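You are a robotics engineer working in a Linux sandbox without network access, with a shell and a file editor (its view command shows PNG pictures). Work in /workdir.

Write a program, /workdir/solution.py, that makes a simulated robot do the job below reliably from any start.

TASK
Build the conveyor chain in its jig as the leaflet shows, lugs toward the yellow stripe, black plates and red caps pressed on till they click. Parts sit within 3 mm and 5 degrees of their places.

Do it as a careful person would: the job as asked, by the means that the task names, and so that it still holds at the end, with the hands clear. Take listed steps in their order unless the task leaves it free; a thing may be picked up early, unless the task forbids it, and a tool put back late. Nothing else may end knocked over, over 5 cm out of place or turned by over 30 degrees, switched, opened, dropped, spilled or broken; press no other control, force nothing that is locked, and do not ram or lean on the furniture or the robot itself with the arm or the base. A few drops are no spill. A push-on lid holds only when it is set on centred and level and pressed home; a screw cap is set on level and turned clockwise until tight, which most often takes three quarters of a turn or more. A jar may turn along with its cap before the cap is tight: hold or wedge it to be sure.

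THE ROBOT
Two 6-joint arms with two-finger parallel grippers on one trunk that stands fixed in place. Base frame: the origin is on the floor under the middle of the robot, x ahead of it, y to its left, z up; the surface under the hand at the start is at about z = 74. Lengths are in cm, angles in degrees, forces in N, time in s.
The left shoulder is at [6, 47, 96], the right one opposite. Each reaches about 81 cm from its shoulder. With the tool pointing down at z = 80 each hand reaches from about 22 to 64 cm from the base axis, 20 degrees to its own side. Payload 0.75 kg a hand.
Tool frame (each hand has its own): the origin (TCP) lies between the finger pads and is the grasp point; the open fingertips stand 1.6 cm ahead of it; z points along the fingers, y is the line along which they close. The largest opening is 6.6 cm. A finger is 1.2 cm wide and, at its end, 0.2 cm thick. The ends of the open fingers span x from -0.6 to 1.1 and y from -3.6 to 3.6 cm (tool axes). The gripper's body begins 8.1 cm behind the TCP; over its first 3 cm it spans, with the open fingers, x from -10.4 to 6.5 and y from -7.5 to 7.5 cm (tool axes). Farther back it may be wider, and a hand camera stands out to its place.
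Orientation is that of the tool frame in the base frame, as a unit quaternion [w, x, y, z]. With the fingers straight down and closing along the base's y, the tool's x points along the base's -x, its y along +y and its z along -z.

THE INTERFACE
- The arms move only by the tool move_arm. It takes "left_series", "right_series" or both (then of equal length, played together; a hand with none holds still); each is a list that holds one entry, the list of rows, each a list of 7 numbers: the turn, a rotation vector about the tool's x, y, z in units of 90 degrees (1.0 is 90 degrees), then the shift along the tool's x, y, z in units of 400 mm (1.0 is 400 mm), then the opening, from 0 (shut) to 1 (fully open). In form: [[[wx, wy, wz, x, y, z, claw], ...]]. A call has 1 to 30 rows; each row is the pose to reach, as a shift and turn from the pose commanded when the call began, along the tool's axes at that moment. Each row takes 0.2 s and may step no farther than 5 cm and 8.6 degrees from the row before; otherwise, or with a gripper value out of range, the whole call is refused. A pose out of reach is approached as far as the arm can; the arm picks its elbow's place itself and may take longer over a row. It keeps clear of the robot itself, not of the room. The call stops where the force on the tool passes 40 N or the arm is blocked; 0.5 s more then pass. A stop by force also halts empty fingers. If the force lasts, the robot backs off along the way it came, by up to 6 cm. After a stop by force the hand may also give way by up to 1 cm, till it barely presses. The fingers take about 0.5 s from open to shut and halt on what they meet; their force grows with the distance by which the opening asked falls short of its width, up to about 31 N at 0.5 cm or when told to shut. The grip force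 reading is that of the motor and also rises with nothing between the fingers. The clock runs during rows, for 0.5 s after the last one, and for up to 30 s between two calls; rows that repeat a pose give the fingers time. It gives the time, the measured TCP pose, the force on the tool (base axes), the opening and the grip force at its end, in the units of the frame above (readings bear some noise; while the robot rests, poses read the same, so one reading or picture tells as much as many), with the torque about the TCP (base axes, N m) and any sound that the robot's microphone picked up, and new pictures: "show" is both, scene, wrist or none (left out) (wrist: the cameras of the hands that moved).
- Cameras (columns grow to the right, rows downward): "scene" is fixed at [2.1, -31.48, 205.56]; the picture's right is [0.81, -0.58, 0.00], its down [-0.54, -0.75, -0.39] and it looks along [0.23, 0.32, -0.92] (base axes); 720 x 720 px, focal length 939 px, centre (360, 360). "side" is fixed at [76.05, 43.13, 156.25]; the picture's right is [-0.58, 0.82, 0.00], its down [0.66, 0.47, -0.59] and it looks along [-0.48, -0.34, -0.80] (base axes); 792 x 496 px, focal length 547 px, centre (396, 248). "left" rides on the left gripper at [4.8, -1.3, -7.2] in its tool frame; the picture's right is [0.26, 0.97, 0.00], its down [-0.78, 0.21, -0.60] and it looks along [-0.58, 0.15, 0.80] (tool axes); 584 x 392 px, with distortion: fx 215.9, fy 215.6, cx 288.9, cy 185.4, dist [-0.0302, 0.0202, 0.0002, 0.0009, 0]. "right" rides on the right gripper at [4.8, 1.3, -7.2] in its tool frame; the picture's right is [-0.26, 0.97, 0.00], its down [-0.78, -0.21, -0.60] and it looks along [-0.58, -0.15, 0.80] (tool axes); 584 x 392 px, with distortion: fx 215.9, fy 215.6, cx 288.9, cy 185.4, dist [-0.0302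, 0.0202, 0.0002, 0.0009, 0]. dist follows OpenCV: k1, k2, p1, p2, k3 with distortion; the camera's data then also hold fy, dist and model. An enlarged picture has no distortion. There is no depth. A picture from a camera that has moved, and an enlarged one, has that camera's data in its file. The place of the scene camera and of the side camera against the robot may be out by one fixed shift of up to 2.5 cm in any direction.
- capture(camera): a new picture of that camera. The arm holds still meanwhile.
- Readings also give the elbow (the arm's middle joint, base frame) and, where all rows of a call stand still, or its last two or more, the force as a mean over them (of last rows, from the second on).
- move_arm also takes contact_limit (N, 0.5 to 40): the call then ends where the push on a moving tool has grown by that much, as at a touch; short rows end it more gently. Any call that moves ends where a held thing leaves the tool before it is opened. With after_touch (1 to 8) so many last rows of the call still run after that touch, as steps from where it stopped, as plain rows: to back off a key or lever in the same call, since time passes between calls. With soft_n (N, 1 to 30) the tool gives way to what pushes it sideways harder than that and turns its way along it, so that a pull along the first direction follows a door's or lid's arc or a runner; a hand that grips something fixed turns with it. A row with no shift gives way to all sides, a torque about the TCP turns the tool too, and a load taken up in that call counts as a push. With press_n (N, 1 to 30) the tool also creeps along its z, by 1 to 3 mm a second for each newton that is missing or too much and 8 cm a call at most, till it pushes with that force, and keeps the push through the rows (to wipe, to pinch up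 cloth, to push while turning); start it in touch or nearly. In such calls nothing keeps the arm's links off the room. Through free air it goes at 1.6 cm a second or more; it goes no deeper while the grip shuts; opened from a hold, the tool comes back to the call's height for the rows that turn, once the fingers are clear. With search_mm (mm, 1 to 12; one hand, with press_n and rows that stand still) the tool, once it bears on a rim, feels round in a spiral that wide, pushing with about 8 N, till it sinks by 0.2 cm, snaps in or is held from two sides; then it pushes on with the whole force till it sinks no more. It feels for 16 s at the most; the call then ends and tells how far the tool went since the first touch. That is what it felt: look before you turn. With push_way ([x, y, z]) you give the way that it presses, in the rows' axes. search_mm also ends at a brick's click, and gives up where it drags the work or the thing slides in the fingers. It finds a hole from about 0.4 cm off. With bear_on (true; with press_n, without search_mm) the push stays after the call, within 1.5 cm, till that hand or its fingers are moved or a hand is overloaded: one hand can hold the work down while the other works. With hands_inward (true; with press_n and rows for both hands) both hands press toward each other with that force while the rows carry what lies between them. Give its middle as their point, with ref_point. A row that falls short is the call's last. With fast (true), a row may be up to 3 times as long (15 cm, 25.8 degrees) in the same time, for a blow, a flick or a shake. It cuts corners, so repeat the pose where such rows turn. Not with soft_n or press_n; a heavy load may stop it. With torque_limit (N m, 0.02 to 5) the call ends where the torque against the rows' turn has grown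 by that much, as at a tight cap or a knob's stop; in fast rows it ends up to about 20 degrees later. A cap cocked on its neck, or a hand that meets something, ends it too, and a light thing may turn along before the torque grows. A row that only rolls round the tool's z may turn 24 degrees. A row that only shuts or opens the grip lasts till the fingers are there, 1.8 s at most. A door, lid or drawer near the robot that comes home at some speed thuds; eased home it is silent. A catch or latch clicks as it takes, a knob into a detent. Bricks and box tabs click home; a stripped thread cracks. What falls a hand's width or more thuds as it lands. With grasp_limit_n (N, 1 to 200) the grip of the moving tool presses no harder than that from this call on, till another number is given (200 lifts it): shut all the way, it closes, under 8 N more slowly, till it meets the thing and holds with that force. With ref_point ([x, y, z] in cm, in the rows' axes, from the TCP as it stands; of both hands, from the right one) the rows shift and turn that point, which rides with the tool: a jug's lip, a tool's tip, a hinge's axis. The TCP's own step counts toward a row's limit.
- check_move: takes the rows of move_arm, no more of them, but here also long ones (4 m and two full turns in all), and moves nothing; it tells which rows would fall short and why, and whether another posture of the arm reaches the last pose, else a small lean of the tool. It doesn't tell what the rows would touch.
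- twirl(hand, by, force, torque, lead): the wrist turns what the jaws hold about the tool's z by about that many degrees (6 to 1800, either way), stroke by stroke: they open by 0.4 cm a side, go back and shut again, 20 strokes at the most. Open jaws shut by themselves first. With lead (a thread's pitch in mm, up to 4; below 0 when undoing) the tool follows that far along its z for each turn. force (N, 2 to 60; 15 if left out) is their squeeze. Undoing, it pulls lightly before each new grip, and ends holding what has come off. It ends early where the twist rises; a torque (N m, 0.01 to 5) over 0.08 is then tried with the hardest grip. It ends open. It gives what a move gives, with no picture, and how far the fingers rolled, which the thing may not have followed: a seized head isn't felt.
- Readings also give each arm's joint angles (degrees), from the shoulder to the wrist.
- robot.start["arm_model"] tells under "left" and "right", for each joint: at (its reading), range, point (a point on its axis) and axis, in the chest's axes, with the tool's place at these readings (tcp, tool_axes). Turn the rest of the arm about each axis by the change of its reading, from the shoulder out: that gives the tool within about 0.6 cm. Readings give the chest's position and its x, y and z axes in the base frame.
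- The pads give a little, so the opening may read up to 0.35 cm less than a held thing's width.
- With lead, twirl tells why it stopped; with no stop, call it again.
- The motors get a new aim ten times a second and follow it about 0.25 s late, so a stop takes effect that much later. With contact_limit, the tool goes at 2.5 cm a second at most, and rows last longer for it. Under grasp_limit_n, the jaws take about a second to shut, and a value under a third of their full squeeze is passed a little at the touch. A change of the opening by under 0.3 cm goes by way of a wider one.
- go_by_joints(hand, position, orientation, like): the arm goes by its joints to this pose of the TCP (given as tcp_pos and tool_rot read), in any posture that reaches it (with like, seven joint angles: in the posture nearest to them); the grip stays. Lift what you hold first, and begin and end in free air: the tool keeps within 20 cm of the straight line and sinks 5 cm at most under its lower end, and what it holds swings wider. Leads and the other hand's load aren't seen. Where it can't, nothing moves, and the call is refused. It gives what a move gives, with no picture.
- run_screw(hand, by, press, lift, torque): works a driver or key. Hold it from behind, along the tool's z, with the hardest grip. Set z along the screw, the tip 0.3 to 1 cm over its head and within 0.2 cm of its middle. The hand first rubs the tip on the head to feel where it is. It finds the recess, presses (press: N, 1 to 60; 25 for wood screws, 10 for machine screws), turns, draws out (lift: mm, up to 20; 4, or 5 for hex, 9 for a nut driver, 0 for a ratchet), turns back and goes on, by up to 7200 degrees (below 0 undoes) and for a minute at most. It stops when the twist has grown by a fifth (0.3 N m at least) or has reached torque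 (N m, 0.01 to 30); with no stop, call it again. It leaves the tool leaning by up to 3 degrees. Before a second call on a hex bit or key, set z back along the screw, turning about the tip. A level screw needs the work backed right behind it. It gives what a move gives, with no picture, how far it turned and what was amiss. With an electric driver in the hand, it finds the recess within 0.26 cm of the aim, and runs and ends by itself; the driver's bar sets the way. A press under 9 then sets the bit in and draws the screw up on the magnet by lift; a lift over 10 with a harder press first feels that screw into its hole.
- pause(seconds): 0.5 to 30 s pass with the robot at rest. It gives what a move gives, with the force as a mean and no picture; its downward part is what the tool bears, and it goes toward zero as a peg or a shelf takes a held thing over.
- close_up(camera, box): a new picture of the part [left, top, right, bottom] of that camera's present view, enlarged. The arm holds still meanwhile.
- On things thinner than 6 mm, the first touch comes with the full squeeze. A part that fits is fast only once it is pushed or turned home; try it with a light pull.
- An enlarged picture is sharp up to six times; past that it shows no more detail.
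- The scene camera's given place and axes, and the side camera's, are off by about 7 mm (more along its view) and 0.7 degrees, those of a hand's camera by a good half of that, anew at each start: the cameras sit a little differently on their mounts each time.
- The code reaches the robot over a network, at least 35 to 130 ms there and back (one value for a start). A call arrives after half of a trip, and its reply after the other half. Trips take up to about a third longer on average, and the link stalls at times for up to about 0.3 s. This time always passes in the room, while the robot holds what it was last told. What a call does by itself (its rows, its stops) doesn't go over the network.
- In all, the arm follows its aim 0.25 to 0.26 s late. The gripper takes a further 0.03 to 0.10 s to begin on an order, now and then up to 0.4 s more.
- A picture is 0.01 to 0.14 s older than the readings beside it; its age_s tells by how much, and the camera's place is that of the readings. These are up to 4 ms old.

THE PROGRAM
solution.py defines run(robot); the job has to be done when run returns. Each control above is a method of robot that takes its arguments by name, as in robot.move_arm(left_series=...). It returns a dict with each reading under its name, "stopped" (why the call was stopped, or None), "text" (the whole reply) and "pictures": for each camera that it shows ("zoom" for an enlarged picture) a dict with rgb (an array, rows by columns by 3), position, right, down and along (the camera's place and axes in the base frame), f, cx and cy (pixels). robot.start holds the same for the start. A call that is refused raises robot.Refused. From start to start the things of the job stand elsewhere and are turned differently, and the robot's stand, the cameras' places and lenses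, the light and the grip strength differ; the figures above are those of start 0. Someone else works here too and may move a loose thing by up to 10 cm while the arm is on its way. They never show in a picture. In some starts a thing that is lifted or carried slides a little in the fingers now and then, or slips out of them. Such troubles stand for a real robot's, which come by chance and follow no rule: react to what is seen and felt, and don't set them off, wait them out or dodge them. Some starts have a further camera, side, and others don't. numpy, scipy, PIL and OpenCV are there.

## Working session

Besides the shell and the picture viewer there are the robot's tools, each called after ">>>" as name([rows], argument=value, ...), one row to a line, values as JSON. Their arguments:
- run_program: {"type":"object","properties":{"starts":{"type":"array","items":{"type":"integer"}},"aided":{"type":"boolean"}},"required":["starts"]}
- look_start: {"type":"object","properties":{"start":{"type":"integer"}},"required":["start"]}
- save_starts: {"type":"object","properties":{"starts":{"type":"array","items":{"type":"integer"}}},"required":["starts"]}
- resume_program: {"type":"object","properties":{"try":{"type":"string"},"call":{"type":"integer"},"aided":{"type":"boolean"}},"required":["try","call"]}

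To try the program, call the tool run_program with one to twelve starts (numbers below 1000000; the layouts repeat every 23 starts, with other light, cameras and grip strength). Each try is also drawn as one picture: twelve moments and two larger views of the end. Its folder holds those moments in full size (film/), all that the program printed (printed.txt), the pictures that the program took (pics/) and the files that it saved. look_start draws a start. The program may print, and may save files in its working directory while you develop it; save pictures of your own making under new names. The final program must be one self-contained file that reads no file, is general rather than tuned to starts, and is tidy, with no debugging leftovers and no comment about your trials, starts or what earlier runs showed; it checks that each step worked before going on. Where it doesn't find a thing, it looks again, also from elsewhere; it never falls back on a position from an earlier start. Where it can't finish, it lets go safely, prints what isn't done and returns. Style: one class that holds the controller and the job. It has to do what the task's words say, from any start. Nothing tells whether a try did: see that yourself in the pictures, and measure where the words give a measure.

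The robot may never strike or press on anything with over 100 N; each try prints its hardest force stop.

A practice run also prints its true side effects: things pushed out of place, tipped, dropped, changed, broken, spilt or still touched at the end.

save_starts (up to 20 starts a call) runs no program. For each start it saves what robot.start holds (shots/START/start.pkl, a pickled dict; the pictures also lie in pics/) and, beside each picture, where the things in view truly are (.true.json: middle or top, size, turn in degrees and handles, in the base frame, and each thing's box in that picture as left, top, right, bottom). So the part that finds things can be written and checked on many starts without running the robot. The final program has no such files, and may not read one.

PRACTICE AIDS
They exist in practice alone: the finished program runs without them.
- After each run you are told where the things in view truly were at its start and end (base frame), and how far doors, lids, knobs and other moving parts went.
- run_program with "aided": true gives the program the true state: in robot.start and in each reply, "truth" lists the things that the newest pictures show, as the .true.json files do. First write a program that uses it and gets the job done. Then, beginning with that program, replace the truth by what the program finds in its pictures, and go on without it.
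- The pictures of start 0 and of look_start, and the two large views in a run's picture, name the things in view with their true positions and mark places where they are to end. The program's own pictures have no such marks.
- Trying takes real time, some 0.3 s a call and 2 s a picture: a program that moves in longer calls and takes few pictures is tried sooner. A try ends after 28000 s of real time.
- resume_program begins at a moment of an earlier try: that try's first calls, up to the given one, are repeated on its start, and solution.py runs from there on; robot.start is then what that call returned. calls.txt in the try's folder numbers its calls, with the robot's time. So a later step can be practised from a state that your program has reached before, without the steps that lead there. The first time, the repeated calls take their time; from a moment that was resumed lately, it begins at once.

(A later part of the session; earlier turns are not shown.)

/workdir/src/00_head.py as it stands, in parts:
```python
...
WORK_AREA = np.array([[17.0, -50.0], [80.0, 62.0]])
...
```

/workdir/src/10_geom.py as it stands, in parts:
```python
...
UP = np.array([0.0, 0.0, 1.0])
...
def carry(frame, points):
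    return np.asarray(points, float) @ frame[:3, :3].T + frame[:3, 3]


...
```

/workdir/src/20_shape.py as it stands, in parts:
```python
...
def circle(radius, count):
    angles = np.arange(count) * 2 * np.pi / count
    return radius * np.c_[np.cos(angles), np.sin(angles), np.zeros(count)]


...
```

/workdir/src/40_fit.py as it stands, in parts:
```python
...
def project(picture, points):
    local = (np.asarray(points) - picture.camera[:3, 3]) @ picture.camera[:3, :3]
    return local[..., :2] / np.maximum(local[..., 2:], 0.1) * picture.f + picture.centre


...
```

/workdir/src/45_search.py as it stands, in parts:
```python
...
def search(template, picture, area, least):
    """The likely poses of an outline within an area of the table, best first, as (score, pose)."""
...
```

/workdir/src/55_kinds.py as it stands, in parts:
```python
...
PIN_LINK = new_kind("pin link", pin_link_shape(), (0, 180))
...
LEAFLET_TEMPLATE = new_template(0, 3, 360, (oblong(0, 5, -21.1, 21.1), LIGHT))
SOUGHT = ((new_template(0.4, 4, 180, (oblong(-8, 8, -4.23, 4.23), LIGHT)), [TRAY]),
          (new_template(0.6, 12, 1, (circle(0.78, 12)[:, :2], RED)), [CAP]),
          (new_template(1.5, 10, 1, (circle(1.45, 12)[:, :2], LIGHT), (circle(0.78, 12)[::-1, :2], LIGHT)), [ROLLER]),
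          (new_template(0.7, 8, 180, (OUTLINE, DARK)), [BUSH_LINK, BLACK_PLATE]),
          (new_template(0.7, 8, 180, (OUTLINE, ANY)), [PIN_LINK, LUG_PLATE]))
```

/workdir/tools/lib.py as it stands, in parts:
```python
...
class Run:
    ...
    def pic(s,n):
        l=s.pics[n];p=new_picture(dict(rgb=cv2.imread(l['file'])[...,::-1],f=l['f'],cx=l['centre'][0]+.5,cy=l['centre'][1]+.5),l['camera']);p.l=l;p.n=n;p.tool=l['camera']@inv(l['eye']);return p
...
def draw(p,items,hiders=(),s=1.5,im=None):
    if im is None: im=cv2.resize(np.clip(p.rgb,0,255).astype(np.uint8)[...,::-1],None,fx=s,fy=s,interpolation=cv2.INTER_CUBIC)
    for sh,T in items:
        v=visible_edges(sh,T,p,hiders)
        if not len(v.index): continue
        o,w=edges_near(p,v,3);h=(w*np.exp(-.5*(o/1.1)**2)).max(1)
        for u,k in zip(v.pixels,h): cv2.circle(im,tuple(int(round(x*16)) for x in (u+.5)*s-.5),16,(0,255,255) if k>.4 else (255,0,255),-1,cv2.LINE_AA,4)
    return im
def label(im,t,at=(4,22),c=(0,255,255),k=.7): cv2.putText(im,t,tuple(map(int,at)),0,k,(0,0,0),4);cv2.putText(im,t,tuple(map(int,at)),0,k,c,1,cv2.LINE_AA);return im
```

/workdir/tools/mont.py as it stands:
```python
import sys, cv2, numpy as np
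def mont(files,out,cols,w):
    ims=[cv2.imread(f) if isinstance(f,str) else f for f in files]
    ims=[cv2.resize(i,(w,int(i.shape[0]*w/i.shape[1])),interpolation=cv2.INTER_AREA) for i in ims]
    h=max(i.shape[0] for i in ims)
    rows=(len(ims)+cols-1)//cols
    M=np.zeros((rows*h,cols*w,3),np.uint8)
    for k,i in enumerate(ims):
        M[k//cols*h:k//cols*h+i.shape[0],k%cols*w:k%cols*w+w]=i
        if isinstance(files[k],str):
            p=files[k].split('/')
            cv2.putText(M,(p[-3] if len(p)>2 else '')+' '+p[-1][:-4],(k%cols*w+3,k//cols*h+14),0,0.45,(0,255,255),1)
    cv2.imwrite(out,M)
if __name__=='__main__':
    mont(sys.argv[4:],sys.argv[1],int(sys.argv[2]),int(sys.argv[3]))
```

View /workdir/tmp/a.jpg

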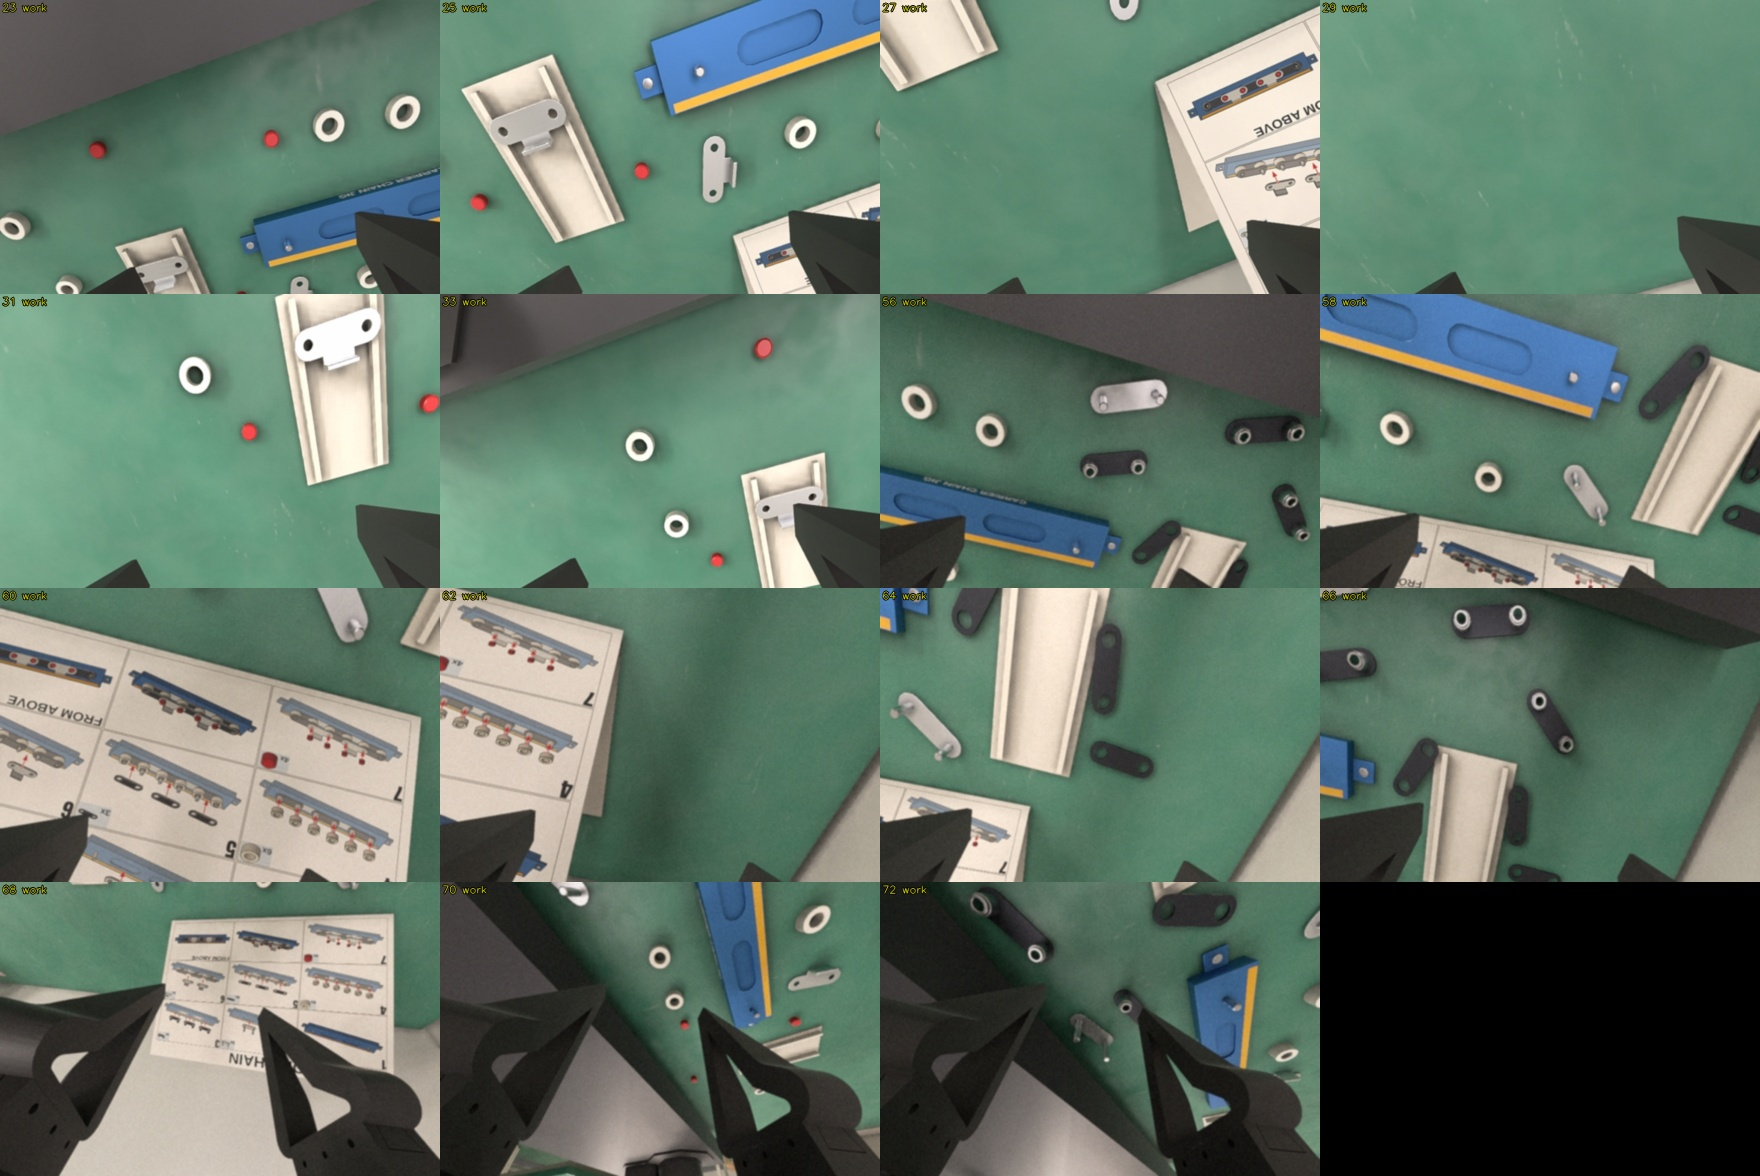

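```bash
cd /workdir && cat > tmp/d1.py <<'E'
exec(open('/workdir/tools/lib.py').read())
R=Run(sys.argv[1]);ims=[];t=time.time()
for n,l in R.pics.items():
    if 'area' not in l: continue
    p=R.pic(n);im=draw(p,[])
    for (tp,kinds),c in zip(SOUGHT,[(255,0,0),(0,255,255),(255,255,0),(0,128,255),(255,0,255)]):
        for sc,T in search(tp,p,l['area'],.4):
            u=project(p,carry(T,tp.points/tp.scale+UP*tp.height))*1.5
            for v in u: cv2.circle(im,tuple(map(int,v)),2,c,-1)
            label(im,'%.0f'%(sc*100),u[len(u)//3*(kinds[0] is PIN_LINK)],c,.8)
    ims.append(im)
print((time.time()-t)/len(ims));mont(ims,'tmp/a.jpg',4,460)
if R.dir.endswith('009_start9'):
  def ray(p,uv): return p.camera[:3,3],p.camera[:3,:3]@np.r_[(np.array(uv)*584/440-p.centre)/p.f,1]
  print(search(LEAFLET_TEMPLATE,R.pic(68),WORK_AREA,.2)[:1],R.pics[68]['jig'][:3,3])
  for n,uv in((23,(180,68)),(56,(250,68)),(33,(160,68)),(70,(160,145)),(70,(260,215)),(72,(130,160)),(72,(250,255)),(72,(30,35)),(72,(220,205))):
    c,d=ray(R.pic(n),uv);c=c-R.pics[n]['errors'][12:15];print(n,[round((c+d*(z-c[2])/d[2])[0],1) for z in(76,78,80,82,84,86)])
E
python3 tmp/d1.py 009
```

```text
0.7692065437634786
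[(np.float32(0.6402783), array([[-1.  ,  0.04,  0.  , 61.  ],
       [-0.04, -1.  ,  0.  , 17.  ],
       [ 0.  ,  0.  ,  1.  , 74.  ],
       [ 0.  ,  0.  ,  0.  ,  1.  ]]))] [38.33  8.33 76.  ]
23 [np.float64(16.7), np.float64(16.7), np.float64(16.6), np.float64(16.6), np.float64(16.5), np.float64(16.5)]
56 [np.float64(18.1), np.float64(18.1), np.float64(18.0), np.float64(17.9), np.float64(17.8), np.float64(17.7)]
33 [np.float64(18.4), np.float64(18.4), np.float64(18.5), np.float64(18.6), np.float64(18.7), np.float64(18.8)]
70 [np.float64(13.1), np.float64(14.6), np.float64(16.1), np.float64(17.7), np.float64(19.2), np.float64(20.7)]
70 [np.float64(22.2), np.float64(22.9), np.float64(23.6), np.float64(24.2), np.float64(24.9), np.float64(25.6)]
72 [np.float64(10.7), np.float64(12.9), np.float64(15.1), np.float64(17.2), np.float64(19.4), np.float64(21.6)]
72 [np.float64(14.2), np.float64(15.9), np.float64(17.7), np.float64(19.4), np.float64(21.2), np.float64(22.9)]
72 [np.float64(13.5), np.float64(15.3), np.float64(17.2), np.float64(19.0), np.float64(20.8), np.float64(22.6)]
72 [np.float64(17.0), np.float64(18.4), np.float64(19.8), np.float64(21.2), np.float64(22.5), np.float64(23.9)]
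```

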